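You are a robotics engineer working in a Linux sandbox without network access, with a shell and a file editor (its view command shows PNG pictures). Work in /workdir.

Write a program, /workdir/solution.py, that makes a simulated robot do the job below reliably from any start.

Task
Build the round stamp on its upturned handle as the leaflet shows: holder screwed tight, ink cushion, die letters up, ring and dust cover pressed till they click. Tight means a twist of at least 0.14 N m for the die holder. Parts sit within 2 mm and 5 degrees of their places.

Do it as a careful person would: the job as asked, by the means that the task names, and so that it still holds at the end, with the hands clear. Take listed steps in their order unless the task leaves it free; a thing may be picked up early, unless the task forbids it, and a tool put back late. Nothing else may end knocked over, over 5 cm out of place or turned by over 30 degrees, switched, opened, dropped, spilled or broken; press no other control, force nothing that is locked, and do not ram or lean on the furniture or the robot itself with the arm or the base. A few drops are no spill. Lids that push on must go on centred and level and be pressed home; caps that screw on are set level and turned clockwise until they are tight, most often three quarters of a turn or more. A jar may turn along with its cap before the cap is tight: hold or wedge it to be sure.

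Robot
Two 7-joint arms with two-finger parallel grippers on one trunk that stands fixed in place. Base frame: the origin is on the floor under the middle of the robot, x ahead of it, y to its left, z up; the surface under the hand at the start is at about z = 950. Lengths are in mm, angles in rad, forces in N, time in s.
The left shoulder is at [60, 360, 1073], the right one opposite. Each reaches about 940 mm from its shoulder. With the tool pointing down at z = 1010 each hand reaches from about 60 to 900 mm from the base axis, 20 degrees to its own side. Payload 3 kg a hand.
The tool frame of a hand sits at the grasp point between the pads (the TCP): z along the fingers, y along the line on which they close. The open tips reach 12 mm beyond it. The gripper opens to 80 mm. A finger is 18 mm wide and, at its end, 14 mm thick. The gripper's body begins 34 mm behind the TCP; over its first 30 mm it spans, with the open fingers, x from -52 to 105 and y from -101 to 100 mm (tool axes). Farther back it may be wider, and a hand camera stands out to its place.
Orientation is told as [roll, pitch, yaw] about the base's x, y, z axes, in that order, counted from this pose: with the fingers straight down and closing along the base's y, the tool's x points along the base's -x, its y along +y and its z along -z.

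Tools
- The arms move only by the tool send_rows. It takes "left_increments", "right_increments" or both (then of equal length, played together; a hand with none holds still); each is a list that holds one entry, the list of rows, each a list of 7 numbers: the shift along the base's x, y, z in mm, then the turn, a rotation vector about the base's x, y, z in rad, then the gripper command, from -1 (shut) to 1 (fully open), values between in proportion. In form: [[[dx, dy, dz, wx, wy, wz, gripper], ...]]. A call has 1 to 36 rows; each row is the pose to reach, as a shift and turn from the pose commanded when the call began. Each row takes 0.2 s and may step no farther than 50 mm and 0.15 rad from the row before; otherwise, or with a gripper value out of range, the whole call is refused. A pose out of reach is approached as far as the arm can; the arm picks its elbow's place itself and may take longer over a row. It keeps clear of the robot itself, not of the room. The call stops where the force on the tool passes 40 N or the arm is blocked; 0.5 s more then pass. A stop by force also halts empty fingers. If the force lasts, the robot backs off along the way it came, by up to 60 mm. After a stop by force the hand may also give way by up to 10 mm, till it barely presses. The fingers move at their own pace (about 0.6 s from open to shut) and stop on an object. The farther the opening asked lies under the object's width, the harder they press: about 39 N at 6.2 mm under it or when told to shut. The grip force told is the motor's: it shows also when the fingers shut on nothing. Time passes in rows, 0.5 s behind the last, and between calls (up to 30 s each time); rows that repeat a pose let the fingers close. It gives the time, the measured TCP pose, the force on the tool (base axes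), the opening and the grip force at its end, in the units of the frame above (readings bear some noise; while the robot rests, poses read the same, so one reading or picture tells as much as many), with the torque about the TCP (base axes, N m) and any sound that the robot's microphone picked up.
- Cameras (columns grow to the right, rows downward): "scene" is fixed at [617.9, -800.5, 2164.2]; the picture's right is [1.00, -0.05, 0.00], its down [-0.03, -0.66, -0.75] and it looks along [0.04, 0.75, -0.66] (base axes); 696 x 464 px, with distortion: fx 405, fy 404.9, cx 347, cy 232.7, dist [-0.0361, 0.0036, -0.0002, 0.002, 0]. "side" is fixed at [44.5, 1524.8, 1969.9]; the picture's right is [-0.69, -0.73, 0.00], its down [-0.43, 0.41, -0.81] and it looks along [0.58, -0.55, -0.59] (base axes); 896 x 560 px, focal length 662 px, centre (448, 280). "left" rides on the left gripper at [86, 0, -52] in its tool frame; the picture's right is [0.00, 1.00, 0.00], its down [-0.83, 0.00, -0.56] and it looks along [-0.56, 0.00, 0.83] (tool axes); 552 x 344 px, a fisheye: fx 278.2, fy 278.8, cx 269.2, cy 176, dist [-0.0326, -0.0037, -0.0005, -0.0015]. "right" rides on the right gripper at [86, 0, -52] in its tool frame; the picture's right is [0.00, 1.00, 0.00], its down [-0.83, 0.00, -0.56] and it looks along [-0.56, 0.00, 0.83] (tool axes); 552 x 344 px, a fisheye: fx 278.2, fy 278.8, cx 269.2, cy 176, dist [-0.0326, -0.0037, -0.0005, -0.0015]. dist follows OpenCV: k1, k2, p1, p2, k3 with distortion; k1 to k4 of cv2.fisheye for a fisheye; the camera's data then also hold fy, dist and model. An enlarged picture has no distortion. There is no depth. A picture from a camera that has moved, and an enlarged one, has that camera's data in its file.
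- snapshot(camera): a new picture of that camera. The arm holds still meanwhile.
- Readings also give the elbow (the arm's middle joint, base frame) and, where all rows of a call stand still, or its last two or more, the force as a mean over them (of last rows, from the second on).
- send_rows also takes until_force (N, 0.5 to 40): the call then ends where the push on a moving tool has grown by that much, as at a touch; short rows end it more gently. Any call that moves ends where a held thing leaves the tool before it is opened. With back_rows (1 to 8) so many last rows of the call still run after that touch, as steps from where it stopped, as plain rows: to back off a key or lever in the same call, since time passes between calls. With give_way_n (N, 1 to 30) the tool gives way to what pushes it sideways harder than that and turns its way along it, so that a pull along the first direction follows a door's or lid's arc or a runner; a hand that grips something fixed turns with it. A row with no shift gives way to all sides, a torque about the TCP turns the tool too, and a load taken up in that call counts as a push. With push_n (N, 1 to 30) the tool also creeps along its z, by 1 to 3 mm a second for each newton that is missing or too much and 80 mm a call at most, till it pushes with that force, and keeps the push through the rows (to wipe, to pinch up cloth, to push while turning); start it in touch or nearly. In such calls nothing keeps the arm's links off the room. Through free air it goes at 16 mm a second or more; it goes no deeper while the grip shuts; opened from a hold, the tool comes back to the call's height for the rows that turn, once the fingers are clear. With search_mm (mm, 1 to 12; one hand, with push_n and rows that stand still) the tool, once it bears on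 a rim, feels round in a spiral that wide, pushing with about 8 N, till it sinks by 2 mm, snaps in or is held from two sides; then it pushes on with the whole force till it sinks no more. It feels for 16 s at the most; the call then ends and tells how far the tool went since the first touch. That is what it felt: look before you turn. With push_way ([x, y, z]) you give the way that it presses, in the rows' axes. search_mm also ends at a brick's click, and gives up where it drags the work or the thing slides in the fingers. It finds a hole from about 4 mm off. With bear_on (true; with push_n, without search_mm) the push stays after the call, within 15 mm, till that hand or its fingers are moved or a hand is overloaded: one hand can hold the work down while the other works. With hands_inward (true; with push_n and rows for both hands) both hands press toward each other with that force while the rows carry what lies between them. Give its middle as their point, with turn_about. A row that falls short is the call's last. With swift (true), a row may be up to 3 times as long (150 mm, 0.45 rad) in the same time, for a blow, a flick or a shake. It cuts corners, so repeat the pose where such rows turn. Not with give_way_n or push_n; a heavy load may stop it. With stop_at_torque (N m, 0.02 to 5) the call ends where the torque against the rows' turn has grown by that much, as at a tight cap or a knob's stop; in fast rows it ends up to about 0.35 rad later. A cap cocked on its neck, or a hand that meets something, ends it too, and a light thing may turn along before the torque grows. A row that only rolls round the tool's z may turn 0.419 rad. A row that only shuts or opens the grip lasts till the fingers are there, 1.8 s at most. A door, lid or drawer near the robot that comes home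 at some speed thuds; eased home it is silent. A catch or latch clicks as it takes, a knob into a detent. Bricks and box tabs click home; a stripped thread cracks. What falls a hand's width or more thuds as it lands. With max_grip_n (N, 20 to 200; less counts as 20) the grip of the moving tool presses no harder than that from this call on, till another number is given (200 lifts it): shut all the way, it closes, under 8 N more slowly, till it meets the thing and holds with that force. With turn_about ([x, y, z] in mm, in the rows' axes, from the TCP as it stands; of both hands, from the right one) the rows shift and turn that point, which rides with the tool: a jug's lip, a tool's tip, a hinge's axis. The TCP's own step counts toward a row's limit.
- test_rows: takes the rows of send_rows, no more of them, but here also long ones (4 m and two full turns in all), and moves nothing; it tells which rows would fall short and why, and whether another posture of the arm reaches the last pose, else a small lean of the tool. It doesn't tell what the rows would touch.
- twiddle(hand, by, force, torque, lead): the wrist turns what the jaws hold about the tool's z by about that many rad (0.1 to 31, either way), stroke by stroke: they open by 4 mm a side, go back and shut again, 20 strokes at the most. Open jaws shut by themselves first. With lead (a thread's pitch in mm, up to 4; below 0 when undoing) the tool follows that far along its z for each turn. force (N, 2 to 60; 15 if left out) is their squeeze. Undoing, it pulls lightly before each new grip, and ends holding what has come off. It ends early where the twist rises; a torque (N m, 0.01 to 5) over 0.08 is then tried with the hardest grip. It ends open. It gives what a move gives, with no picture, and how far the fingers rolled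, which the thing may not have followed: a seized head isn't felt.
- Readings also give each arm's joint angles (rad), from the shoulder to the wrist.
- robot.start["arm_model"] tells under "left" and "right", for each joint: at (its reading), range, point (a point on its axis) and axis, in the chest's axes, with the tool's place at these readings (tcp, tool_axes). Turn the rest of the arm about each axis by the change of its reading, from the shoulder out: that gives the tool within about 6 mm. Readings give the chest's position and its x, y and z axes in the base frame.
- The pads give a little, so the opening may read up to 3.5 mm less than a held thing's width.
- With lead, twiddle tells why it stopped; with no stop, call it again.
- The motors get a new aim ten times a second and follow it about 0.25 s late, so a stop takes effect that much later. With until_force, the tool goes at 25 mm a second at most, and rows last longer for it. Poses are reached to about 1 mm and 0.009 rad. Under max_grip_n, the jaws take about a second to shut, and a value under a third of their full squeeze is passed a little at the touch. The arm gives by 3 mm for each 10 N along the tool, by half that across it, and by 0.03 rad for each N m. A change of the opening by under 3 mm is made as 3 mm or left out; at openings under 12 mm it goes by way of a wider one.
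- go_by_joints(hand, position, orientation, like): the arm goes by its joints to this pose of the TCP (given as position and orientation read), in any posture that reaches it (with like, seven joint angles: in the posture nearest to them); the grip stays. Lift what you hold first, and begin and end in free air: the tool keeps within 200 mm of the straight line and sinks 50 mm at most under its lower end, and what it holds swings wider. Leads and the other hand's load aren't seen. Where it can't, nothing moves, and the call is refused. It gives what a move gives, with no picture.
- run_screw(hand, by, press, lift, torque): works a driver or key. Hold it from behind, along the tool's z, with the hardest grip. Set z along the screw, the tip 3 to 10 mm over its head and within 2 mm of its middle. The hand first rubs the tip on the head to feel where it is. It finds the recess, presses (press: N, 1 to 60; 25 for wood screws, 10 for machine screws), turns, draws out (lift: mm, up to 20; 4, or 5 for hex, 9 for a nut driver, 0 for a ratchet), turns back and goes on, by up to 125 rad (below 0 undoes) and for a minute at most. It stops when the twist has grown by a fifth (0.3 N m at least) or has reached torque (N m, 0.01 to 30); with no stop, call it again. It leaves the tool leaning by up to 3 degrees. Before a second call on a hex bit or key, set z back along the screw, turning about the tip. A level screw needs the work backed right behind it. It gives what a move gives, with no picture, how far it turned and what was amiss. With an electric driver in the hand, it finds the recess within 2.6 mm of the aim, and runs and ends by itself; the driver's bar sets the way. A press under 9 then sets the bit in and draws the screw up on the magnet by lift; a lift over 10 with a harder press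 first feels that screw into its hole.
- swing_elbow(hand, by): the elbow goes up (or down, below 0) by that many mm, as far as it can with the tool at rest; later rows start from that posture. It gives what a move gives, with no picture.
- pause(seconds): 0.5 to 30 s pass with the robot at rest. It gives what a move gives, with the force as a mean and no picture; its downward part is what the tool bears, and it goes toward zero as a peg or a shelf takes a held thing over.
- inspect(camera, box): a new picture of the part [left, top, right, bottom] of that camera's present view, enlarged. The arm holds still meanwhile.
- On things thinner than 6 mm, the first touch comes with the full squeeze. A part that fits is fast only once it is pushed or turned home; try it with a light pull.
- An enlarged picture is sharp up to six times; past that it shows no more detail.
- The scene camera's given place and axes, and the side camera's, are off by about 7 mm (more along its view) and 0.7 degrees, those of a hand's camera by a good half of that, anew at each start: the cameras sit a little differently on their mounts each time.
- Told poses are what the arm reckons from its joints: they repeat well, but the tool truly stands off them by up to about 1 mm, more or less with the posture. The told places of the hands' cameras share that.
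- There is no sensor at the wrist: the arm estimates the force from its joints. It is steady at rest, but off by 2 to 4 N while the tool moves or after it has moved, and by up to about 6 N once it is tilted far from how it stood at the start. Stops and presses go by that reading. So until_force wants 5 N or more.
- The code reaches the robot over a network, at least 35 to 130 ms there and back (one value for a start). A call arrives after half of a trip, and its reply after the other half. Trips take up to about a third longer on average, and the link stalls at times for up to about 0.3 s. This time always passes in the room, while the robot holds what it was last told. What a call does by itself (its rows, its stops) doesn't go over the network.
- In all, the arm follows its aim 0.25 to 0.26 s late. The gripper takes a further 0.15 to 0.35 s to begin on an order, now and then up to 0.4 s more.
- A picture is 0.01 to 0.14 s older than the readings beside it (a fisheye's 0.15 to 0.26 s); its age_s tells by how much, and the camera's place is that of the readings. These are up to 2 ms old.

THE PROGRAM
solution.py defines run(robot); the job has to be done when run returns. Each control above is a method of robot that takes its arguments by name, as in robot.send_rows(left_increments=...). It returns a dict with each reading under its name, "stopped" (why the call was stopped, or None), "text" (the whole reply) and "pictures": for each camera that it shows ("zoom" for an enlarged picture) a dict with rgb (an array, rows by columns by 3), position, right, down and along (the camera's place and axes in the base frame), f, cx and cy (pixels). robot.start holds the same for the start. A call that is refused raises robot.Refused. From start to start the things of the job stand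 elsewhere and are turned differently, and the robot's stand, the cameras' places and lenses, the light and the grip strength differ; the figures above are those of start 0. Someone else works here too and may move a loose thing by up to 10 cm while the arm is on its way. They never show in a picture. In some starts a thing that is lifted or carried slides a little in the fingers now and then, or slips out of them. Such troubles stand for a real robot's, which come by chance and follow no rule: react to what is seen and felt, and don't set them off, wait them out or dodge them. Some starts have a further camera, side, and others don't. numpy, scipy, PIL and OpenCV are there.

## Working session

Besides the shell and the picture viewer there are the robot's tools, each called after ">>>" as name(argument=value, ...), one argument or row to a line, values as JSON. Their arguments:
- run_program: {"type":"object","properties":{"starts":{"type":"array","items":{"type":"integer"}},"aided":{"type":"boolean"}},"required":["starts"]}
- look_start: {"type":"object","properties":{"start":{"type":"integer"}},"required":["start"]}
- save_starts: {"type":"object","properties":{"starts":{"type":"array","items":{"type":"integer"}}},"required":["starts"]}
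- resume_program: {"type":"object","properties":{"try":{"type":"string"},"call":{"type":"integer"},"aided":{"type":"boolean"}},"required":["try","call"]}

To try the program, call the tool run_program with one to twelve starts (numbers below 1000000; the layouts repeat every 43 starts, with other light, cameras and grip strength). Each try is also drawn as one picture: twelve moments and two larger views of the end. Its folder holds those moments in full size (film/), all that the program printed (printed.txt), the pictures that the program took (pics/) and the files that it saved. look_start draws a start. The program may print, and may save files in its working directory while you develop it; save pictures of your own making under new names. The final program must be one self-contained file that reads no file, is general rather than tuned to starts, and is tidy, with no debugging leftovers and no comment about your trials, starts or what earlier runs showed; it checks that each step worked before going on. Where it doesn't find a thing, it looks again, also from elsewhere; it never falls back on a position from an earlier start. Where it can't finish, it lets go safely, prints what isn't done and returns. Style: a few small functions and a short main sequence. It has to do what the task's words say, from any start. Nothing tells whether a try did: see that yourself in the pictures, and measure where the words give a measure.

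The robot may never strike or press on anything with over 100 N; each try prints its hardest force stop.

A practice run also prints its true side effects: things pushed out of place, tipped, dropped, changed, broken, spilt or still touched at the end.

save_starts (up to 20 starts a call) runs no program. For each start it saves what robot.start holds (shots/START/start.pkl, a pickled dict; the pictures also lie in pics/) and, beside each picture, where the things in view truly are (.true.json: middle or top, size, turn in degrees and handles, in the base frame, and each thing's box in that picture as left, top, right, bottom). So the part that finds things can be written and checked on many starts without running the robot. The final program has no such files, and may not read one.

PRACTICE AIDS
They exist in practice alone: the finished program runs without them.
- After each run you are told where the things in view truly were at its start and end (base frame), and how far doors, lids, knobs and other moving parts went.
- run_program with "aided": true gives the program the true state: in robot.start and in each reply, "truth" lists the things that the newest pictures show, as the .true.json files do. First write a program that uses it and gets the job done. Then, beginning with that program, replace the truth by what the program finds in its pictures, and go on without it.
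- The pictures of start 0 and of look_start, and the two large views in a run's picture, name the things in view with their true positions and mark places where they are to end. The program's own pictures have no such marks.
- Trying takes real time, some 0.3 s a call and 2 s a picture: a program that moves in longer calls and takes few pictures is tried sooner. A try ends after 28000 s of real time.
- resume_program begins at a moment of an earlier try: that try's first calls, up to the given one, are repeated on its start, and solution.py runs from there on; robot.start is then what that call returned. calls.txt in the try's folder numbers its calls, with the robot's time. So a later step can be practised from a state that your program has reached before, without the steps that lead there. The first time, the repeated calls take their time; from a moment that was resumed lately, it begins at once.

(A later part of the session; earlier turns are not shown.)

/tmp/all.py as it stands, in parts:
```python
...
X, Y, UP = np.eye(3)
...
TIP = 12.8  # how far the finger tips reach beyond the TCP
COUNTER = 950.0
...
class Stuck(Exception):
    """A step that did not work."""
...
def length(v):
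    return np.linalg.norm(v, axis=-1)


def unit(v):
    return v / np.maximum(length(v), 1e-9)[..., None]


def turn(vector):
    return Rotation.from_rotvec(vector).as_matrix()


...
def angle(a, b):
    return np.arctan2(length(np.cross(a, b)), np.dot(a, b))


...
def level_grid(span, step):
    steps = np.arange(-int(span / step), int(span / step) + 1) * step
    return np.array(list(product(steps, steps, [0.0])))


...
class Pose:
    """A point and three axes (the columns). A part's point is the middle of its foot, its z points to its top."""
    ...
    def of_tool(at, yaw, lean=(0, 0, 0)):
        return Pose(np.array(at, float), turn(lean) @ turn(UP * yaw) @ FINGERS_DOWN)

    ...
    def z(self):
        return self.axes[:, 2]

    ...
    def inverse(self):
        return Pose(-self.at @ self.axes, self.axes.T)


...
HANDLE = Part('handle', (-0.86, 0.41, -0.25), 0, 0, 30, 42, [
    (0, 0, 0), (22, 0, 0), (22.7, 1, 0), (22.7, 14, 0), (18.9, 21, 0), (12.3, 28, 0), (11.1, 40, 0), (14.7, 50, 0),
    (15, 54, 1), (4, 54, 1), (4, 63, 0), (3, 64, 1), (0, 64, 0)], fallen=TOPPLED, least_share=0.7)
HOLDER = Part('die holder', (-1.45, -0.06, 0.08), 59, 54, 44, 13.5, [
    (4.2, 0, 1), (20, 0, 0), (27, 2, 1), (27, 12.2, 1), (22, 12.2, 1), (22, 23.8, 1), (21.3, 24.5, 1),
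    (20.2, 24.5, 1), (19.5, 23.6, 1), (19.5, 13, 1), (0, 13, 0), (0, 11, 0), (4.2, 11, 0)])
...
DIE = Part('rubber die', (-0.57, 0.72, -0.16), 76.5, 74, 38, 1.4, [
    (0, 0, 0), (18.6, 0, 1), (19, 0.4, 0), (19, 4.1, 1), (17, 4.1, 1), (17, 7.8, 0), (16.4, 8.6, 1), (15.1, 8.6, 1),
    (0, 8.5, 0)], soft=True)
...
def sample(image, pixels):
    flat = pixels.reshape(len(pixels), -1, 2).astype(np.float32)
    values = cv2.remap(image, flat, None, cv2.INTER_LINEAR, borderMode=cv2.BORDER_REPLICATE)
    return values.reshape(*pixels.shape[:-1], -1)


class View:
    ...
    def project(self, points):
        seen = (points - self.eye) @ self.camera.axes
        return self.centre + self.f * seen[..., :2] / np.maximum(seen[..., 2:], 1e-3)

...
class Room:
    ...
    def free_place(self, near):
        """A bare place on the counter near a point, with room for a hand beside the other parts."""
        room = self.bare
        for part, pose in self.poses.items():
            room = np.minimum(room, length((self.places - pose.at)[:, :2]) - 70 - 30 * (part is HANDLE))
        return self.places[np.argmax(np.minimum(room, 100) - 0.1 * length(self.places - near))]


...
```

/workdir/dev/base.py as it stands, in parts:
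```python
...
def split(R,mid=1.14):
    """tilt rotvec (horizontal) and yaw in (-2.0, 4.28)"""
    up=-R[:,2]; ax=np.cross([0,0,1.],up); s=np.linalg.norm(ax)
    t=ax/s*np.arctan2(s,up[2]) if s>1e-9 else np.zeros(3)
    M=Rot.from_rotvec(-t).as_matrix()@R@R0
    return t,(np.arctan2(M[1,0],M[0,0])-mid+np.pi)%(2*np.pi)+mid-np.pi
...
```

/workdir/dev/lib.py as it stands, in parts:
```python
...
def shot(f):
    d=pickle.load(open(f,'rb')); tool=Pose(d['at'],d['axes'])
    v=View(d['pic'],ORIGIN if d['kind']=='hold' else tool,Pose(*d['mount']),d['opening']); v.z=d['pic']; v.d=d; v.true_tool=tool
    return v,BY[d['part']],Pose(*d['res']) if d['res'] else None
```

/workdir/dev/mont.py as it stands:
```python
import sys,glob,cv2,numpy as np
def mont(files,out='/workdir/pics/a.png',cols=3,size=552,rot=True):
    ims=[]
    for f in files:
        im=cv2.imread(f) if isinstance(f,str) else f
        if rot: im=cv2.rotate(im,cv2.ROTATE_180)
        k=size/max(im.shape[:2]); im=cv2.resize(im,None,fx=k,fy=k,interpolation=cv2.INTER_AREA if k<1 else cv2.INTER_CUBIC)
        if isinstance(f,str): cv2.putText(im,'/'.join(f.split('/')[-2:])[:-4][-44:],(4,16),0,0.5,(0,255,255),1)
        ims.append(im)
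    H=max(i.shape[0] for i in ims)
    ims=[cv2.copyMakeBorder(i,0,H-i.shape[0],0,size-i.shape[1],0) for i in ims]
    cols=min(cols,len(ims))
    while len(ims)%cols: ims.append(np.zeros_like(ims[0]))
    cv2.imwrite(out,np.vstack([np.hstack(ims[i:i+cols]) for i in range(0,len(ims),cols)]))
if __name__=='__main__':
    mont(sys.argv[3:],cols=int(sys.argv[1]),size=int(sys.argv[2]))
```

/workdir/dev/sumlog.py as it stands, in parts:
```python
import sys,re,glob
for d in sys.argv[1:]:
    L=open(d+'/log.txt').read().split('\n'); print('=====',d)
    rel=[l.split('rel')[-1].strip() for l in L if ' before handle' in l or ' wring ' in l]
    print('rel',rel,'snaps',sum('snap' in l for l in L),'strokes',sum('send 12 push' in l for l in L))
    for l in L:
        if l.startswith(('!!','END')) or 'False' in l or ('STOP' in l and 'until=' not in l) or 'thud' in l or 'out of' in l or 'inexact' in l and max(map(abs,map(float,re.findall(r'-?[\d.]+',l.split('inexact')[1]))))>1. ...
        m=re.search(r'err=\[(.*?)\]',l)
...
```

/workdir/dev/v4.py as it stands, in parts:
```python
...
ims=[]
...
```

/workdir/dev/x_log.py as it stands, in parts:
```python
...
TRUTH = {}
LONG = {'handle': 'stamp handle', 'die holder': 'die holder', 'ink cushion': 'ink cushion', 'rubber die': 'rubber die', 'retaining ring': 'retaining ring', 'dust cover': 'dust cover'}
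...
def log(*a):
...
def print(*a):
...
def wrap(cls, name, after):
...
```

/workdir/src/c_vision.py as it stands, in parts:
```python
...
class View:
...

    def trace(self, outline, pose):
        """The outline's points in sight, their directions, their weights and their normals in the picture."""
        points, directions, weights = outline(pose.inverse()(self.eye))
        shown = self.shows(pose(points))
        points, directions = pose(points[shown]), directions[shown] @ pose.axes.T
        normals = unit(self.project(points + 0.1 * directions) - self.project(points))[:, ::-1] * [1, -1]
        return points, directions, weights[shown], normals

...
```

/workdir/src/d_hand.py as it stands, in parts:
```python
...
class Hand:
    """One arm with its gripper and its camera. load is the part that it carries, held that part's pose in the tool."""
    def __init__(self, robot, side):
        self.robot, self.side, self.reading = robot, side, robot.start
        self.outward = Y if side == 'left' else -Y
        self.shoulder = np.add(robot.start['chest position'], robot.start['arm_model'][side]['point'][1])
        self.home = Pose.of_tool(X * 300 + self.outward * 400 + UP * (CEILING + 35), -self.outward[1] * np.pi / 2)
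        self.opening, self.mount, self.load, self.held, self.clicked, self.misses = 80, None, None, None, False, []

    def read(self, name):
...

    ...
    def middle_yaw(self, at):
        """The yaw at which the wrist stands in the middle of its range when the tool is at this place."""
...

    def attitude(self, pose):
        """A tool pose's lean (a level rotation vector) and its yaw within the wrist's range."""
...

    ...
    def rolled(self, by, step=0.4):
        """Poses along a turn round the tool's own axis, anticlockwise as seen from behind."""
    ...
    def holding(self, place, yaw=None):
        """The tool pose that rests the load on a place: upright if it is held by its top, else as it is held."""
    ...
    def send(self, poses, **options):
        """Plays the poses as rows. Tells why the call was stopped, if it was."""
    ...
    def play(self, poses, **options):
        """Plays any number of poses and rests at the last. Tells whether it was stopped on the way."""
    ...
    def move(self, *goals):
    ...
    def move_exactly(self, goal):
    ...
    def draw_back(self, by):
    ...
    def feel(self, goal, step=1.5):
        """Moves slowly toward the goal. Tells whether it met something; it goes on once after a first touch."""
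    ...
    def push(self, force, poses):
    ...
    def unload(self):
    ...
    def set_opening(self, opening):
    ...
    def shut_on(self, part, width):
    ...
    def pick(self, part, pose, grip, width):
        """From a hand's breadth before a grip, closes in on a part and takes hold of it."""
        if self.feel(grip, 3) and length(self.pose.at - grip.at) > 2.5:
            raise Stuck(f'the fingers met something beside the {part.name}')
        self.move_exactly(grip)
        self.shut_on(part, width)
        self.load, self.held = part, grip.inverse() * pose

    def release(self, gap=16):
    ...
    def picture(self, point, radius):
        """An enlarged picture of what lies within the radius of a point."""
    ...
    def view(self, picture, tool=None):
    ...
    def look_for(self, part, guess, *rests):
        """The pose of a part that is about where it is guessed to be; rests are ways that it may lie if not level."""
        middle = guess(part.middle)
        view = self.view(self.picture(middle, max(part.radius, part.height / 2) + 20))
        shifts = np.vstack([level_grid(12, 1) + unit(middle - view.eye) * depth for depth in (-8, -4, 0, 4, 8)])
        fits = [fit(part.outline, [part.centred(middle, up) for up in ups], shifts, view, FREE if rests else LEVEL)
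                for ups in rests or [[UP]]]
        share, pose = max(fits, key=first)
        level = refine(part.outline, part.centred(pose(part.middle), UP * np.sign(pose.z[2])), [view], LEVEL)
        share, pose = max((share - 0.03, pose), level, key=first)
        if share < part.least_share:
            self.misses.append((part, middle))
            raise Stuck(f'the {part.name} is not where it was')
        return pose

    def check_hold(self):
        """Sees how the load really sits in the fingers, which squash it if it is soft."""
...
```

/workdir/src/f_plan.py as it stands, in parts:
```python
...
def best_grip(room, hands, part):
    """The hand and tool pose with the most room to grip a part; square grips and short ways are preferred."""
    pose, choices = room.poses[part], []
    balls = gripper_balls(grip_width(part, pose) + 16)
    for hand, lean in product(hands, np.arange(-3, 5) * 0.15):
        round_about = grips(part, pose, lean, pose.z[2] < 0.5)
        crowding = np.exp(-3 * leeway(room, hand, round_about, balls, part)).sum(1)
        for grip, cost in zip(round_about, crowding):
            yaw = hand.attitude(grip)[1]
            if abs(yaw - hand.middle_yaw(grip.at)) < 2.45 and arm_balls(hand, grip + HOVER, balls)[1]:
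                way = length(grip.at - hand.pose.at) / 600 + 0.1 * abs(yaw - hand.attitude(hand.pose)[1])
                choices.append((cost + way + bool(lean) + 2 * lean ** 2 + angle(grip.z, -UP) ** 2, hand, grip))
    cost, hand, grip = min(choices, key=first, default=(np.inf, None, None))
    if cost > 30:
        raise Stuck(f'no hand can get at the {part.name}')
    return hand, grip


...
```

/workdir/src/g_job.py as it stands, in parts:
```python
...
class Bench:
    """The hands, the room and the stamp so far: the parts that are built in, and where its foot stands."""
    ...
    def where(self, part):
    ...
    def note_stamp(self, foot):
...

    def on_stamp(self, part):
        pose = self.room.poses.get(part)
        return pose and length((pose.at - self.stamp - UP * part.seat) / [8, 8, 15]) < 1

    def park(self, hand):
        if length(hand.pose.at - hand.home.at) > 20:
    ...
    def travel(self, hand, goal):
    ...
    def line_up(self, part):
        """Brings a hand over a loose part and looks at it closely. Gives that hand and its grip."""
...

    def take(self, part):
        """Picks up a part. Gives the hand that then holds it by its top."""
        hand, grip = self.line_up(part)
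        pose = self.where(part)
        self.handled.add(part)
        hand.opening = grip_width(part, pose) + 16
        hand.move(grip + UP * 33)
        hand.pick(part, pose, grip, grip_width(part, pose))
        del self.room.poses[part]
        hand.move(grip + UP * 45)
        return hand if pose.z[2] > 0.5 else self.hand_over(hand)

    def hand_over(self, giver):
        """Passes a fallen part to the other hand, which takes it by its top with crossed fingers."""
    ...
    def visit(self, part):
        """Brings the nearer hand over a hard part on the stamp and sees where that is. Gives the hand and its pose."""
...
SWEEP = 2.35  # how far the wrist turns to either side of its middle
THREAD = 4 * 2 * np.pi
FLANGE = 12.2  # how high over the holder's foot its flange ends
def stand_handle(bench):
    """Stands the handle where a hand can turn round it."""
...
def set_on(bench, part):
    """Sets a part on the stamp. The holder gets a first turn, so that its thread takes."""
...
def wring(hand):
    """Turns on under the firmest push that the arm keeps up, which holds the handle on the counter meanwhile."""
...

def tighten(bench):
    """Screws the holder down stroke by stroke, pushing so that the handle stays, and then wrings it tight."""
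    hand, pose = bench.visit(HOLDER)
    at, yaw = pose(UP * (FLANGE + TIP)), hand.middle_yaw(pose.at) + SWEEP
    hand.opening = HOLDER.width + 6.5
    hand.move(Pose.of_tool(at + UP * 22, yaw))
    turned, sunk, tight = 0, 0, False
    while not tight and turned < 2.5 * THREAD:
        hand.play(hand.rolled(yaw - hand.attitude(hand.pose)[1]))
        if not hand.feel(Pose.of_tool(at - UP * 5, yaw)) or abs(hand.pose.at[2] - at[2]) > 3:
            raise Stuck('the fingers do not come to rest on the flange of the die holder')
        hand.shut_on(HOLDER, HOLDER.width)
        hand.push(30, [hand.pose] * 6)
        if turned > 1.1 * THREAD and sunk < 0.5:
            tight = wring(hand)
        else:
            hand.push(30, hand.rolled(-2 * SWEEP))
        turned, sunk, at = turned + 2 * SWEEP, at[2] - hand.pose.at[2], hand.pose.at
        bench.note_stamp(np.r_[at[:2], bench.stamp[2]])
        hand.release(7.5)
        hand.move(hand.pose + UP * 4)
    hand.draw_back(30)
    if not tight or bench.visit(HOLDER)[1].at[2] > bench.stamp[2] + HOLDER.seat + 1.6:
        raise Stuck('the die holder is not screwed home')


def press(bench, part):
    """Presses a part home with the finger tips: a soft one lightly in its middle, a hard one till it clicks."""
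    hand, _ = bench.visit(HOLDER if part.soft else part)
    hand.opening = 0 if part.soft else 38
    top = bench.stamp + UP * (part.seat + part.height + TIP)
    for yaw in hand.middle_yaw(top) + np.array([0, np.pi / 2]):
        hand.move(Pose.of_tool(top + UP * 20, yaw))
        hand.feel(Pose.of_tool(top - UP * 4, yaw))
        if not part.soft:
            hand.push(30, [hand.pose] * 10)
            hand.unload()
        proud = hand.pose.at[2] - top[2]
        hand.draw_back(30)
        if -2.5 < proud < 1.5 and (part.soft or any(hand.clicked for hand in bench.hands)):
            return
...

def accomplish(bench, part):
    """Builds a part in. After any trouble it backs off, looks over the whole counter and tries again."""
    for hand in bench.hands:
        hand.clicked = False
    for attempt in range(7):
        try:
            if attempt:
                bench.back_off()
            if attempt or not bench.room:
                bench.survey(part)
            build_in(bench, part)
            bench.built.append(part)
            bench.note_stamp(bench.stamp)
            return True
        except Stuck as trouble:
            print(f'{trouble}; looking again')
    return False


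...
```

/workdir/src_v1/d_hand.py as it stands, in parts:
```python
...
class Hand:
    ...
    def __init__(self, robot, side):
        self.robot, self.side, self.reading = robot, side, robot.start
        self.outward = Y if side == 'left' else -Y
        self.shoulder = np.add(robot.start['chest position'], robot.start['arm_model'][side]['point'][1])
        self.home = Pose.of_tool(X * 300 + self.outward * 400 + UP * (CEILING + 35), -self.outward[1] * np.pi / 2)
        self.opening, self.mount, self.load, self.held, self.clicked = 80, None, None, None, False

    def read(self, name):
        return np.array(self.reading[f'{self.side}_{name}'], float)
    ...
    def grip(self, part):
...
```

View /workdir/pics/a.png

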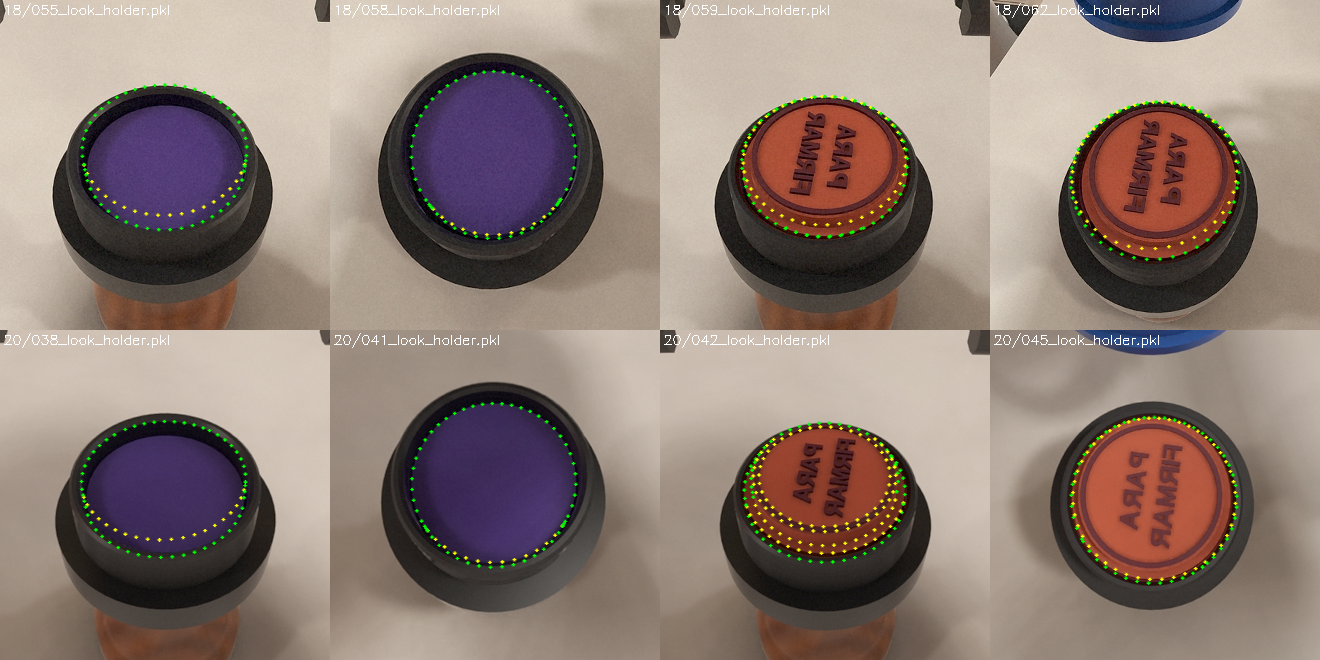

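```bash
cd /workdir && cat > dev/t20.py <<'EOF'
from lib import *
def spread(v,c):
    face=sample(v.log,v.project(c+level_grid(8,0.5))[None])[0]
    return face[:,0].std(), np.subtract(*np.percentile(face[:,0],[80,10]))
for f in sorted(glob.glob('runs/03[1-4]*/*_look_die.pkl')):
    v,part,res=shot(f)
    if res: print(f[5:],'%.2f %.2f'%spread(v,res(part.middle)+UP*4),round(np.degrees(angle(res.z,UP))),end=' | ')
print()
for f in sorted(glob.glob('runs/03[1-4]*/*_look_cushion.pkl')):
    v,part,res=shot(f)
    if res: print('%.2f %.2f'%spread(v,res(part.middle)+UP*4),end=' | ')
EOF
python3 dev/t20.py; grep -h "look rubber" runs/03[1-4]*/log.txt | grep "share \[[0-9. ]* [0-9. ]*\]" | cut -c1-180
```

```text
031_start4/039_look_die.pkl 0.41 0.96 0 | 031_start6/039_look_die.pkl 0.45 1.05 0 | 032_start10/090_look_die.pkl 0.38 0.84 0 | 032_start13/102_look_die.pkl 0.38 0.88 0 | 032_start15/040_look_die.pkl 0.42 0.96 0 | 032_start37/216_look_die.pkl 0.42 0.99 0 | 032_start7/078_look_die.pkl 0.40 0.89 0 | 032_start7/095_look_die.pkl 0.11 0.27 162 | 033_start12/040_look_die.pkl 0.36 0.79 0 | 033_start17/039_look_die.pkl 0.42 0.97 0 | 033_start27/039_look_die.pkl 0.39 0.89 0 | 033_start37/056_look_die.pkl 0.45 1.08 0 | 034_start18/056_look_die.pkl 0.43 0.99 0 | 034_start19/039_look_die.pkl 0.44 1.01 0 | 034_start19/056_look_die.pkl 0.69 1.50 180 | 034_start20/039_look_die.pkl 0.41 0.94 0 | 034_start22/056_look_die.pkl 0.47 1.09 0 | 034_start23/040_look_die.pkl 0.46 1.06 0 | 034_start23/041_look_die.pkl 0.44 1.01 0 | 034_start24/056_look_die.pkl 0.44 1.07 0 | 034_start25/057_look_die.pkl 0.40 0.91 0 | 034_start25/074_look_die.pkl 0.42 1.01 0 | 034_start25/075_look_die.pkl 0.36 0.79 0 | 034_start26/057_look_die.pkl 0.43 1.03 0 | 
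0.02 0.04 | 0.02 0.05 | 0.02 0.03 | 0.03 0.07 | 0.01 0.03 | 0.02 0.05 | 0.01 0.03 | 0.02 0.04 | 0.02 0.04 | 0.02 0.03 | 0.02 0.03 | 0.03 0.06 | 0.02 0.05 | 0.03 0.07 | 0.04 0.08 | 0.01 0.03 | 0.03 0.06 | 0.02 0.04 | 0.02 0.05 | 0.02 0.03 | 0.01 0.03 |  684.3 l #95 look rubber die share [0.48 0.87] at=[543.73   3.74 963.29] d=[-1.26  2.21 -0.86] tilt=162.2 err=[-0.19  0.05 -0.8 ] ttilt=161
 421.8 r #56 look rubber die share [0.54 0.69 0.56] at=[ 338.74 -102.27  958.67] d=[-5.07 -3.21 -5.31] tilt=180.0 err=[-0.26 -0.27  0.37] ttilt=180
 544.9 l #74 look rubber die share [0.87 0.78 0.88] at=[471.5   -0.24 949.9 ] d=[-1.26 -1.08  2.88] tilt=0.0 err=[ 0.5  -0.24  0.2 ] ttilt=0
 547.9 l #75 look rubber die share [0.88 0.83 0.88] at=[471.41   0.23 949.84] d=[-0.09  0.47 -0.06] tilt=0.0 err=[0.41 0.23 0.14] ttilt=0
```

```bash
cd /workdir && python3 dev/v4.py runs/032_start7/095_look_die.pkl runs/034_start19/056_look_die.pkl runs/034_start25/075_look_die.pkl; awk '($1>420 && $1<490)' runs/034_start19/log.txt | cut -c1-200
```

```text
runs/032_start7/095_look_die.pkl ([544.0, 5.0, 960.0], 161, 98.0)
runs/034_start19/056_look_die.pkl ([339.0, -102.0, 954.0], 180, -139.0)
runs/034_start25/075_look_die.pkl ([471.0, 0.0, 954.0], 0, -100.0)
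 421.8 r #56 look rubber die share [0.54 0.69 0.56] at=[ 338.74 -102.27  958.67] d=[-5.07 -3.21 -5.31] tilt=180.0 err=[-0.26 -0.27  0.37] ttilt=180
 427.6 r   send 14 until=6 p [ 342.6 -105.9  967.4] yaw=-0.78 F [-0.8  0.   1.4] Tz 0.15 w 54.0  
 430.8 r grip rubber die [ 342.7 -105.9  967.4] lean [0.32 0.32] yaw=-0.79 w 34.8 F [-0.9 -0.2  1.5] 
 438.5 r #57 hold rubber die share [0.97] off=[ 1.52  0.12 -5.06] z=[-0.41  0.    0.91] w=34.8 err=[ 0.25 -0.83 -0.28] ttilt=64 
 447.1 l   send 14 until=6 p [ 430.4   22.3 1144.7] yaw=-3.14 F [-2.   2.6  3.1] Tz 0.48 w 54.0  
 450.3 l grip rubber die [ 430.4   22.3 1144.7] lean [-1.16 -0.  ] yaw=-3.14 w 35.2 F [-2.   2.7  3.1] 
 452.4 r   back from [ 430.4    0.  1140.5]
 462.2 l #58 hold rubber die share [0.82] off=[ 0.71  0.22 -1.19] z=[-0.01  0.   -1.  ] w=34.8 err=[-0.24  1.09  1.09] ttilt=2 
 462.2 l #59 look die holder share [0.89] at=[ 317.29  -60.66 1004.44] d=[-2.36 -1.99  0.44] tilt=0.0 err=[0.29 0.34 0.69] ttilt=0
 469.8 l   send 15 until=6 p [ 317.3  -61.7 1041.4] yaw=-1.84 F [-0.9  1.7  3.1] Tz 0.15 w 34.8 STOP row 13  
 471.5 l   send 6 until=7 p [ 316.9  -61.2 1041.1] yaw=-1.84 F [-1.1  1.1  2.4] Tz 0.17 w 34.8 STOP row 5 ( 
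 471.5 l lower True (76.5, array([-0.  , -0.06, 77.65]))
 473.5 l   back from [ 316.9  -61.2 1041.2]
 476.1 l #60 look die holder share [0.9] at=[ 316.93  -60.95 1004.21] d=[-0.35 -0.23 -0.23] tilt=0.0 err=[-0.07  0.05  0.46] ttilt=0
 482.5 l   send 19 until=6 p [ 317.2  -61.7 1045.2] yaw=-1.84 F [-1.4  1.9  2.5] Tz 0.2 w 0.0 STOP row 18  
 484.1 l   send 5 until=7 p [ 317.   -61.5 1044.9] yaw=-1.84 F [-1.   1.3  7.3] Tz 0.17 w 0.0  
 484.1 l   back from [ 317.   -61.5 1044.9]
 485.4 == rubber die True stamp [316.93 -60.95 950.44]
 488.4 l #61 look retaining ring share [0.92] at=[588.47  21.47 958.82] d=[-2.56 -1.17 -2.13] tilt=0.0 err=[-0.53 -0.53  0.22] ttilt=0
```

View /workdir/pics/a.png

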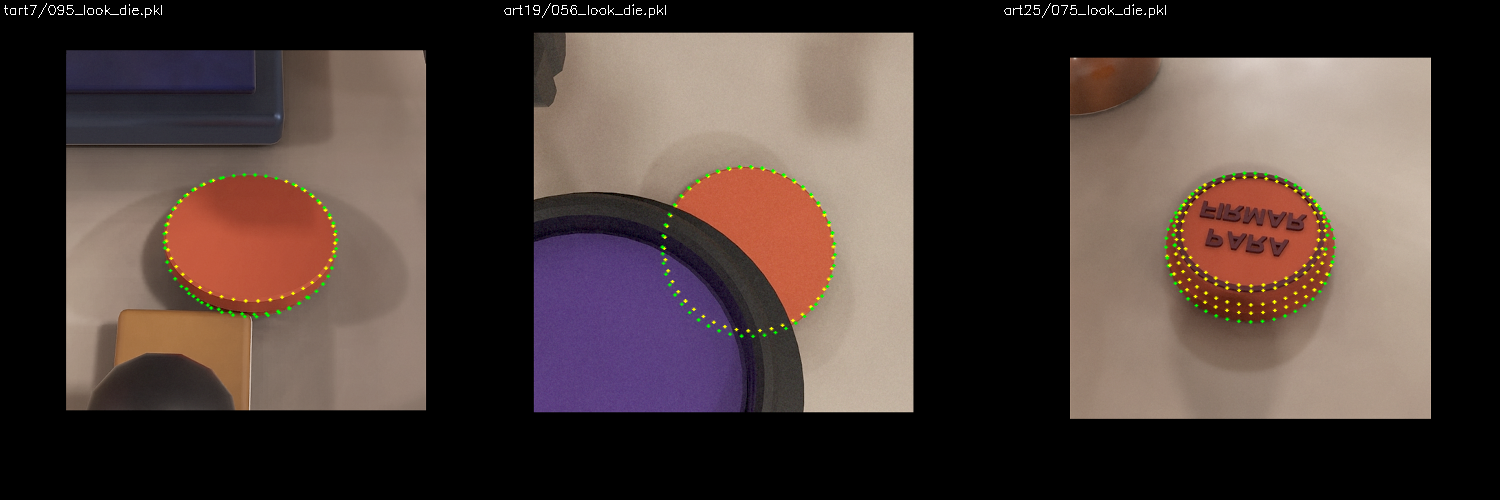

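```bash
cd /workdir && cat > dev/t20.py <<'EOF'
from lib import *
def spread(v,c):
    face=sample(v.log,v.project(c+level_grid(10,0.5).reshape(41,41,3)))[...,0]
    g=np.hypot(*np.gradient(face))
    return np.mean(g>0.1), np.mean(g>0.15)
for f in sorted(glob.glob('runs/03[1-4]*/*_look_die.pkl')):
    v,part,res=shot(f)
    if res: print('%.2f %.2f'%spread(v,res(part.middle)+UP*4),round(np.degrees(angle(res.z,UP))),end=' | ')
print('\nin holder')
for run in sorted(glob.glob('runs/03[1-4]*')):
  for f in sorted(glob.glob(run+'/*_look_holder.pkl'))[-4:]:
    v,part,res=shot(f)
    t=v.d['truth'].get('rubber die')
    if res and t: print('%.2f %.2f'%spread(v,res(UP*28.6)),int(length(np.array(t['centre'][:2])-res.at[:2])<5),end=' | ')
EOF
python3 dev/t20.py
```

```text
0.46 0.39 0 | 0.44 0.40 0 | 0.42 0.35 0 | 0.45 0.37 0 | 0.46 0.39 0 | 0.45 0.39 0 | 0.43 0.37 0 | 0.00 0.00 162 | 0.43 0.35 0 | 0.47 0.41 0 | 0.45 0.37 0 | 0.47 0.42 0 | 0.45 0.39 0 | 0.47 0.42 0 | 0.12 0.07 180 | 0.46 0.40 0 | 0.46 0.41 0 | 0.49 0.41 0 | 0.45 0.39 0 | 0.45 0.41 0 | 0.46 0.40 0 | 0.48 0.42 0 | 0.46 0.39 0 | 0.47 0.41 0 | 
in holder
0.06 0.05 0 | 0.01 0.01 0 | 0.45 0.39 1 | 0.37 0.29 1 | 0.07 0.05 0 | 0.00 0.00 0 | 0.45 0.39 1 | 0.40 0.34 1 | 0.03 0.03 0 | 0.01 0.00 0 | 0.45 0.39 1 | 0.42 0.34 1 | 0.06 0.04 0 | 0.01 0.00 0 | 0.46 0.38 1 | 0.42 0.35 1 | 0.06 0.06 0 | 0.00 0.00 0 | 0.45 0.38 1 | 0.45 0.38 1 | 0.04 0.04 0 | 0.01 0.00 0 | 0.43 0.37 1 | 0.39 0.30 1 | 0.04 0.04 0 | 0.00 0.00 0 | 0.45 0.38 1 | 0.40 0.30 1 | 0.03 0.03 0 | 0.00 0.00 0 | 0.46 0.39 1 | 0.40 0.31 1 | 0.03 0.02 0 | 0.00 0.00 0 | 0.47 0.40 1 | 0.41 0.33 1 | 0.04 0.04 0 | 0.01 0.00 0 | 0.45 0.38 1 | 0.38 0.31 1 | 0.06 0.04 0 | 0.01 0.01 0 | 0.46 0.40 1 | 0.42 0.35 1 | 0.04 0.02 0 | 0.01 0.00 0 | 0.45 0.39 1 | 0.42 0.36 1 |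 0.04 0.03 0 | 0.02 0.01 0 | 0.45 0.39 1 | 0.41 0.35 1 | 0.06 0.05 0 | 0.01 0.01 0 | 0.46 0.38 1 | 0.39 0.31 1 | 0.05 0.03 0 | 0.01 0.00 0 | 0.44 0.38 1 | 0.46 0.40 1 | 0.07 0.06 0 | 0.00 0.00 0 | 0.45 0.39 1 | 0.40 0.33 1 | 0.03 0.03 0 | 0.00 0.00 0 | 0.46 0.40 1 | 0.41 0.34 1 | 0.04 0.04 0 | 0.01 0.01 0 | 0.44 0.38 1 | 0.41 0.33 1 | 0.02 0.02 0 | 0.00 0.00 0 | 0.45 0.38 1 | 0.40 0.32 1 | 
```

```bash
cd /workdir && python3 - <<'EOF'
def sub(f,a,b):
    s=open(f).read(); assert s.count(a)==1,(f,a,s.count(a)); open(f,'w').write(s.replace(a,b))
sub('src/c_vision.py','''    def trace(self, outline, pose):
''','''    def shows_letters(self, point):
        face = sample(self.log, self.project(point + level_grid(10, 0.5).reshape(41, 41, 3)))[..., 0]
        return np.mean(np.hypot(*np.gradient(face)) > 0.1) > 0.22

    def trace(self, outline, pose):
''')
sub('src/d_hand.py','''        self.opening, self.mount, self.load, self.held, self.clicked, self.misses = 80, None, None, None, False, []
''','''        self.opening, self.mount, self.load, self.held, self.clicked = 80, None, None, None, False
        self.misses, self.bumps = [], []  # where a look found nothing, and the grips that did not work
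''')
sub('src/d_hand.py','''        """From a hand's breadth before a grip, closes in on a part and takes hold of it."""
        if self.feel(grip, 3) and length(self.pose.at - grip.at) > 2.5:
            raise Stuck(f'the fingers met something beside the {part.name}')
        self.move_exactly(grip)
        self.shut_on(part, width)
        self.load, self.held = part, grip.inverse() * pose
''','''        """Closes in on a part and takes hold of it, a little less deep if the finger tips meet something."""
        self.bumps.append(grip)
        self.feel(grip, 3)
        short = (grip.at - self.pose.at) @ grip.z
        if short > (2.5 if part.soft else 5.5):
            raise Stuck(f'the fingers met something beside the {part.name}')
        if short > 1.2 or self.read('ft_force') @ grip.z < -4:
            grip += -(short + 0.7) * grip.z
        self.move_exactly(grip)
        self.shut_on(part, width)
        self.bumps.pop()
        self.load, self.held = part, grip.inverse() * pose
''')
sub('src/d_hand.py','''        share, pose = max(fits, key=first)
        level =''','''        if part is DIE:
            lettered = view.shows_letters(max(fits, key=first)[1](part.middle) + UP * part.height / 2)
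            fits = [(share * (lettered == (pose.z[2] > 0)), pose) for share, pose in fits]
        share, pose = max(fits, key=first)
        level =''')
sub('src/d_hand.py','''        share, pose = max((share - 0.03, pose), level, key=first)
        if share < part.least_share:
''','''        share, pose = max((share - 0.03, pose), level, key=first) if share else (0, pose)
        if share < part.least_share:
''')
sub('src/f_plan.py','''                way = length(grip.at - hand.pose.at) / 600 + 0.1 * abs(yaw - hand.attitude(hand.pose)[1])
                choices.append((cost + way + bool(lean) + 2 * lean ** 2 + angle(grip.z, -UP) ** 2, hand, grip))
''','''                cost += length(grip.at - hand.pose.at) / 600 + 0.1 * abs(yaw - hand.attitude(hand.pose)[1])
                cost += 5 * sum(length(grip.at - bump.at) < 20 and abs(grip.axes[:, 1] @ bump.axes[:, 1]) > 0.85
                                for either in hands for bump in either.bumps)
                choices.append((cost + bool(lean) + 2 * lean ** 2 + angle(grip.z, -UP) ** 2, hand, grip))
''')
sub('src/g_job.py','''    def on_stamp(self, part):
        pose = self.room.poses.get(part)
        return pose and length((pose.at - self.stamp - UP * part.seat) / [8, 8, 15]) < 1

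''','')
sub('src/g_job.py','''    def take(self, part):
''','''    def sits_on_stamp(self, part):
        """Whether a hard part sits level and low on the stamp."""
        if length((self.where(part).at - self.stamp - UP * part.seat) / [10, 10, 20]) > 1:
            return False
        self.line_up(part)
        return angle(self.where(part).z, UP) < 0.08 and self.where(part).at[2] < self.stamp[2] + part.lands + 2.5

    def take(self, part):
''')
s=open('src/g_job.py').read()
a=s.index('def tighten(bench):'); b=s.index('def accomplish(bench, part):')
s=s[:a]+'''def tighten(bench):
    """Screws the holder down stroke by stroke, pushing so that the handle stays. Tells whether it is home and tight."""
    hand, pose = bench.visit(HOLDER)
    at, yaw = pose(UP * (FLANGE + TIP)), hand.middle_yaw(pose.at) + SWEEP
    hand.opening = HOLDER.width + 16
    hand.move(Pose.of_tool(at + UP * 22, yaw))
    turned, sunk, tight = 0, 0, False
    while not tight and turned < 2.5 * THREAD:
        hand.play(hand.rolled(yaw - hand.attitude(hand.pose)[1]))
        hand.move_exactly(Pose.of_tool(at + UP * 4, yaw))
        hand.set_opening(HOLDER.width + 3)
        if not hand.feel(hand.pose + -UP * 8) or abs(hand.pose.at[2] - at[2]) > 3:
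            raise Stuck('the fingers do not come to rest on the flange of the die holder')
        hand.shut_on(HOLDER, HOLDER.width)
        hand.push(30, [hand.pose] * 6)
        if turned > 1.1 * THREAD and sunk < 0.5:
            tight = wring(hand)
        else:
            hand.push(30, hand.rolled(-2 * SWEEP))
        turned, sunk = turned + 2 * SWEEP, at[2] - hand.pose.at[2]
        at = hand.pose.at
        bench.note_stamp(np.r_[at[:2], bench.stamp[2]])
        hand.release()
        hand.move(hand.pose + UP * 4)
    hand.draw_back(30)
    return tight and bench.visit(HOLDER)[1].at[2] < bench.stamp[2] + HOLDER.seat + 1.6


def press(bench, part):
    """Presses a part down with the finger tips, a soft one lightly, a hard one till it clicks. Tells if it is home."""
    hand, _ = bench.visit(HOLDER if part.soft else part)
    top = bench.stamp + UP * (part.seat + part.height)
    if part is DIE and not hand.view(hand.picture(top, 30)).shows_letters(top):
        return False
    hand.opening, at = 0 if part.soft else 38, top + UP * TIP
    for yaw in hand.middle_yaw(at) + np.array([0, np.pi / 2]):
        hand.move(Pose.of_tool(at + UP * 22, yaw))
        hand.feel(Pose.of_tool(at - UP * 4, yaw))
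        if not part.soft:
            hand.push(30, [hand.pose] * 10)
            hand.unload()
        proud = hand.pose.at[2] - at[2]
        hand.draw_back(30)
        if -2.5 < proud < 1.5 and (part.soft or any(hand.clicked for hand in bench.hands)):
            return True
    return False


def build_in(bench, part):
    """A part that has slipped from the fingers may have fallen into its place already."""
    if part is HANDLE:
        return stand_handle(bench)
    if part.soft and part in bench.handled and press(bench, part):
        return
    if part.soft or not bench.sits_on_stamp(part):
        set_on(bench, part)
    if not (tighten(bench) if part is HOLDER else press(bench, part)):
        raise Stuck(f'the {part.name} is not home')


'''+s[b:]
open('src/g_job.py','w').write(s)
EOF
cat > dev/x_drop.py <<'EOF'
# practice only: lets parts fall on purpose, so that the recovery can be tried
import os
SEED = int(os.getcwd().split('start')[-1]); RNG = np.random.default_rng(SEED + int(os.getcwd().split('/')[-1][:3]))
DROPPED = set()
def let_fall(hand):
    hand.opening = hand.read('grip_width') + 8; hand.send([hand.pose] * 3)
    hand.opening = 0; hand.send([hand.pose] * 5); hand.send([hand.pose] * 5)
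    raise Stuck('??')
def flip_and_drop(bench, hand):
    part = hand.load
    flip = Pose(UP * part.height, turn(Y * np.pi))
    hand.held = hand.held * flip
    ch = Hand.check_hold; Hand.check_hold = lambda h: None
    try: hand = bench.hand_over(hand)
    finally: Hand.check_hold = ch
    place = bench.room.free_place(np.array([450, RNG.uniform(-200, 200), COUNTER]))
    bench.travel(hand, hand.holding(place + UP * 20))
    let_fall(hand)
_lower = lower_on
def lower_on(bench, hand):
    part = hand.load
    kind = MODE.get(part.name.split()[-1])
    if part in DROPPED or not kind: return _lower(bench, hand)
    DROPPED.add(part)
    above = UP * (max(done.seat + done.height for done in bench.built) + 14)
    if kind == 'flip':
        log('DROP flip', part.name); flip_and_drop(bench, hand)
    d = RNG.uniform(*kind)
    log('DROP', part.name, 'off', round(d, 1))
    over = hand.holding(bench.stamp + above)
    bench.travel(hand, over + -55 * unit(over.axes[:, 0] * [1, 1, 0]))
    hand.check_hold()
    over = hand.holding(bench.stamp + above)
    hand.move(over + -d * unit(over.axes[:, 0] * [1, 1, 0]))
    let_fall(hand)
_put = Bench.put_down
def _pd(bench, hand, near):
    if hand.load is HANDLE and HANDLE not in DROPPED and MODE.get('handle'):
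        DROPPED.add(HANDLE); log('DROP handle')
        place = bench.room.free_place(np.array([450, RNG.uniform(-200, 200), COUNTER]))
        p = hand.holding(place + UP * 40)
        bench.travel(hand, p)
        hand.move(Pose(p.at, p.axes @ turn(Y * 0.7 * RNG.choice([-1, 1]))))
        let_fall(hand)
    return _put(bench, hand, near)
Bench.put_down = _pd
wrap(Bench, 'sits_on_stamp', lambda r, b, p: p in b.handled and log('sits', p.name, r))
wrap(None, 'press', lambda r, b, p: r is not True and log('press', p.name, r))
_sv = Bench.survey
def _s(b, part):
    _sv(b, part)
    if b.surveys > 1: log('  TRUE', *[f"{n.split()[-1]}={np.array(t['centre']).astype(int)}/{t['tilt']}" for n, t in TRUTH.items() if n in (LONG[part.name], 'stamp handle')])
Bench.survey = _s
NEAR, MID, FAR = (0, 6), (6, 16), (16, 35)
MODE = [dict(handle=1, holder=NEAR, cushion=MID, die=FAR, ring=MID, cover='flip'),
        dict(handle=1, holder=MID, cushion=NEAR, die=MID, ring=FAR, cover=MID),
        dict(holder='flip', cushion=FAR, die=NEAR, ring=NEAR, cover='flip'),
        dict(handle=1, holder=FAR, cushion=MID, die='flip', ring=MID, cover=NEAR)][SEED % 4]
EOF
sed -i "s/l.startswith(('!!','END'))/l.startswith(('!!','END','DROP','sits','press','  TRUE'))/" dev/sumlog.py
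python3 dev/build.py dev/x_log.py dev/x_drop.py
```

```text
1236 lines
```

>>> run_program(
  starts=[0,1,2,3],
  aided=true,
)

```text
start 0: the program ran to its end; ended at 1362 s after 727 calls; force stops 0; side effects: none; picture: runs/035_start0/film.png
truly, at the start (base frame, mm): stamp handle middle [686.0, 52.0, 982.0], turned -61.0 degrees; ink cushion middle [686.0, -147.0, 973.0], turned -94.0 degrees; rubber die middle [680.0, -227.0, 974.0], turned -94.0 degrees; die holder middle [640.0, -55.0, 970.0], turned 42.0 degrees; retaining ring middle [761.0, -87.0, 966.0], turned -136.0 degrees; dust cover middle [812.0, -223.0, 966.0], turned 42.0 degrees; copia fiel stamp middle [558.0, -150.0, 980.0], turned -90.0 degrees; round stamp leaflet middle [751.0, 329.0, 1083.0], turned -92.0 degrees; invoice book middle [578.0, 150.0, 954.0], turned -90.0 degrees; ink pad middle [570.0, -280.0, 957.0], turned -90.0 degrees; pagado stamp middle [558.0, -50.0, 980.0], turned -90.0 degrees; order book middle [578.0, 350.0, 954.0], turned -90.0 degrees; stamp parts board middle [726.0, -150.0, 960.0], turned -94.0 degrees; highlighter middle [987.0, 124.0, 1051.0], turned 19.0 degrees; red jar lid middle [1015.0, 134.0, 1124.0], turned -90.0 degrees; highlighter middle [995.0, 156.0, 1038.0], turned -48.0 degrees
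truly, at the end (base frame, mm): stamp handle middle [408.0, 13.0, 982.0], turned -77.0 degrees; ink cushion middle [408.0, 12.0, 1021.0], turned -81.0 degrees; rubber die middle [408.0, 13.0, 1028.0], turned -118.0 degrees; die holder middle [408.0, 13.0, 1016.0], turned 33.0 degrees; retaining ring middle [408.0, 13.0, 1024.0], turned -177.0 degrees; dust cover middle [408.0, 13.0, 1029.0], turned 101.0 degrees; order book middle [578.0, 350.0, 954.0], turned -90.0 degrees; ink pad middle [570.0, -280.0, 957.0], turned -90.0 degrees
truly, parts that move: tape dispenser roll turns from 0 (shut) to 360 (open) degrees: 0 at the start, 0 to 0 on the way, 0 at the end
99 the handle is not in the fingers; looking again
220 the die holder is not in the fingers; looking again
541 the ink cushion is not in the fingers; looking again
667 the rubber die is not in the fingers; looking again
745 the die holder is not where it was; looking again
820 the die holder is not where it was; looking again
972 the right hand did not get there; looking again
1080 the retaining ring is not in the fingers; looking again
1237 the left hand was stopped: stopped in row 11 (left hand): the arm was blocked; the commanded pose is now the measured one; looking again

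start 1: the program ran to its end; ended at 1286 s after 665 calls; force stops 1, the hardest at 40 N; side effects: none; picture: runs/035_start1/film.png
truly, at the start (base frame, mm): stamp handle middle [577.0, 231.0, 982.0], turned -90.0 degrees; ink cushion middle [586.0, -8.0, 973.0], turned -82.0 degrees; rubber die middle [597.0, -87.0, 974.0], turned -82.0 degrees; die holder middle [634.0, 132.0, 969.0], turned 123.0 degrees; retaining ring middle [713.0, -120.0, 963.0], turned -167.0 degrees; dust cover middle [542.0, 102.0, 966.0], turned -60.0 degrees; tape dispenser roll middle [790.0, -224.0, 1022.0], turned to 0.0 degrees (shut 0.0, open 360.0); ink pad middle [470.0, -130.0, 957.0], turned -90.0 degrees; tape dispenser middle [745.0, -221.0, 989.0], turned -94.0 degrees; stamp parts board middle [626.0, -2.0, 960.0], turned -82.0 degrees; invoice book middle [478.0, 300.0, 954.0], turned -90.0 degrees; copia fiel stamp middle [458.0, 0.0, 980.0], turned -90.0 degrees; pink counter display middle [904.0, -211.0, 1092.0], turned -90.0 degrees; order book middle [478.0, 500.0, 954.0], turned -90.0 degrees; pagado stamp middle [458.0, 100.0, 980.0], turned -90.0 degrees; ballpoint pen middle [935.0, -85.0, 1048.0], turned -139.0 degrees
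truly, at the end (base frame, mm): stamp handle middle [328.0, 26.0, 982.0], turned -29.0 degrees; ink cushion middle [328.0, 26.0, 1021.0], turned -81.0 degrees; rubber die middle [325.0, 13.0, 1033.0], turned -106.0 degrees; die holder middle [328.0, 26.0, 1016.0], turned 119.0 degrees; retaining ring middle [713.0, -120.0, 963.0], turned -167.0 degrees; dust cover middle [542.0, 102.0, 966.0], turned -60.0 degrees; order book middle [478.0, 500.0, 954.0], turned -90.0 degrees; invoice book middle [478.0, 300.0, 954.0], turned -90.0 degrees
truly, parts that move: tape dispenser roll turns from 0 (shut) to 360 (open) degrees: 0 at the start, 0 to 0 on the way, 0 at the end
89 the handle is not in the fingers; looking again
216 the handle is not in the fingers; looking again
220 the right hand has no free way; looking again
345 the die holder is not in the fingers; looking again
708 the ink cushion is not in the fingers; looking again
818 the rubber die is not in the fingers; looking again
896 the die holder is not where it was; looking again
974 the die holder is not where it was; looking again
1051 the die holder is not where it was; looking again
1128 the die holder is not where it was; looking again
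1204 the die holder is not where it was; looking again
1279 the die holder is not where it was; looking again
1279 Not built in: rubber die, retaining ring, dust cover

start 2: the program ran to its end; ended at 1185 s after 632 calls; force stops 0; side effects: none; picture: runs/035_start2/film.png
truly, at the start (base frame, mm): stamp handle middle [582.0, 164.0, 982.0], turned -113.0 degrees; ink cushion middle [581.0, -91.0, 973.0], turned -90.0 degrees; rubber die middle [581.0, -171.0, 974.0], turned -90.0 degrees; die holder middle [616.0, 19.0, 971.0], turned 124.0 degrees; retaining ring middle [708.0, -3.0, 966.0], turned 18.0 degrees; dust cover middle [687.0, -130.0, 968.0], turned 142.0 degrees; round stamp leaflet middle [693.0, 520.0, 1083.0], turned -92.0 degrees; invoice book middle [478.0, 250.0, 954.0], turned -90.0 degrees; order book middle [478.0, 450.0, 954.0], turned -90.0 degrees; ink pad middle [470.0, -180.0, 957.0], turned -90.0 degrees; copia fiel stamp middle [458.0, -50.0, 980.0], turned -90.0 degrees; stamp parts board middle [621.0, -91.0, 960.0], turned -90.0 degrees; red jar lid middle [916.0, 234.0, 1124.0], turned -90.0 degrees; highlighter middle [887.0, 224.0, 1051.0], turned 19.0 degrees; highlighter middle [895.0, 256.0, 1038.0], turned -48.0 degrees; highlighter middle [886.0, 235.0, 1012.0], turned 178.0 degrees
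truly, at the end (base frame, mm): stamp handle middle [318.0, -66.0, 982.0], turned -169.0 degrees; ink cushion middle [317.0, -67.0, 1021.0], turned -45.0 degrees; rubber die middle [318.0, -66.0, 1028.0], turned -113.0 degrees; die holder middle [318.0, -66.0, 1016.0], turned 115.0 degrees; retaining ring middle [318.0, -66.0, 1024.0], turned -80.0 degrees; dust cover middle [318.0, -66.0, 1029.0], turned -31.0 degrees; order book middle [478.0, 450.0, 954.0], turned -90.0 degrees; invoice book middle [478.0, 250.0, 954.0], turned -90.0 degrees; ink pad middle [470.0, -180.0, 957.0], turned -90.0 degrees
truly, parts that move: tape dispenser roll turns from 0 (shut) to 360 (open) degrees: 0 at the start, 0 to 0 on the way, 0 at the end
136 the fingers did not get a proper hold of the die holder; looking again
456 the ink cushion is not in the fingers; looking again
566 the ink cushion sits askew in the fingers; looking again
725 the rubber die is not in the fingers; looking again
843 the retaining ring is not in the fingers; looking again
885 the retaining ring is nowhere to be seen; looking again
1047 the dust cover is not in the fingers; looking again

start 3: the program ran to its end; ended at 612 s after 333 calls; force stops 0; side effects: rs holder is still touched; picture: runs/035_start3/film.png
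truly, at the start (base frame, mm): stamp handle middle [676.0, 225.0, 982.0], turned -83.0 degrees; ink cushion middle [625.0, 0.0, 973.0], turned -90.0 degrees; rubber die middle [625.0, -80.0, 974.0], turned -90.0 degrees; die holder middle [570.0, 87.0, 969.0], turned 24.0 degrees; retaining ring middle [736.0, -91.0, 966.0], turned 155.0 degrees; dust cover middle [659.0, 126.0, 966.0], turned 88.0 degrees; ink pad middle [520.0, -130.0, 957.0], turned -90.0 degrees; tape dispenser roll middle [840.0, -224.0, 1022.0], turned to 0.0 degrees (shut 0.0, open 360.0); tape dispenser middle [795.0, -221.0, 989.0], turned -94.0 degrees; invoice book middle [528.0, 300.0, 954.0], turned -90.0 degrees; copia fiel stamp middle [508.0, 0.0, 980.0], turned -90.0 degrees; stamp parts board middle [665.0, 0.0, 960.0], turned -90.0 degrees; pagado stamp middle [508.0, 100.0, 980.0], turned -90.0 degrees; order book middle [528.0, 500.0, 954.0], turned -90.0 degrees; pink counter display middle [954.0, -211.0, 1092.0], turned -90.0 degrees; eraser middle [957.0, -190.0, 963.0], turned -90.0 degrees
truly, at the end (base frame, mm): stamp handle middle [350.0, 83.0, 982.0], turned -76.0 degrees; ink cushion middle [625.0, 0.0, 973.0], turned -90.0 degrees; rubber die middle [625.0, -80.0, 974.0], turned -90.0 degrees; die holder middle [117.0, 227.0, 752.0], turned -118.0 degrees; retaining ring middle [736.0, -91.0, 966.0], turned 155.0 degrees; dust cover middle [659.0, 126.0, 966.0], turned 88.0 degrees; order book middle [528.0, 500.0, 954.0], turned -90.0 degrees; invoice book middle [528.0, 300.0, 954.0], turned -90.0 degrees
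truly, parts that move: tape dispenser roll turns from 0 (shut) to 360 (open) degrees: 0 at the start, 0 to 0 on the way, 0 at the end
98 the handle is not in the fingers; looking again
219 the die holder is not in the fingers; looking again
296 the die holder is not where it was; looking again
339 the die holder is nowhere to be seen; looking again
404 the die holder is nowhere to be seen; looking again
504 the die holder is not where it was; looking again
546 the die holder is nowhere to be seen; looking again
612 the die holder is nowhere to be seen; looking again
612 Not built in: die holder, ink cushion, rubber die, retaining ring, dust cover
```

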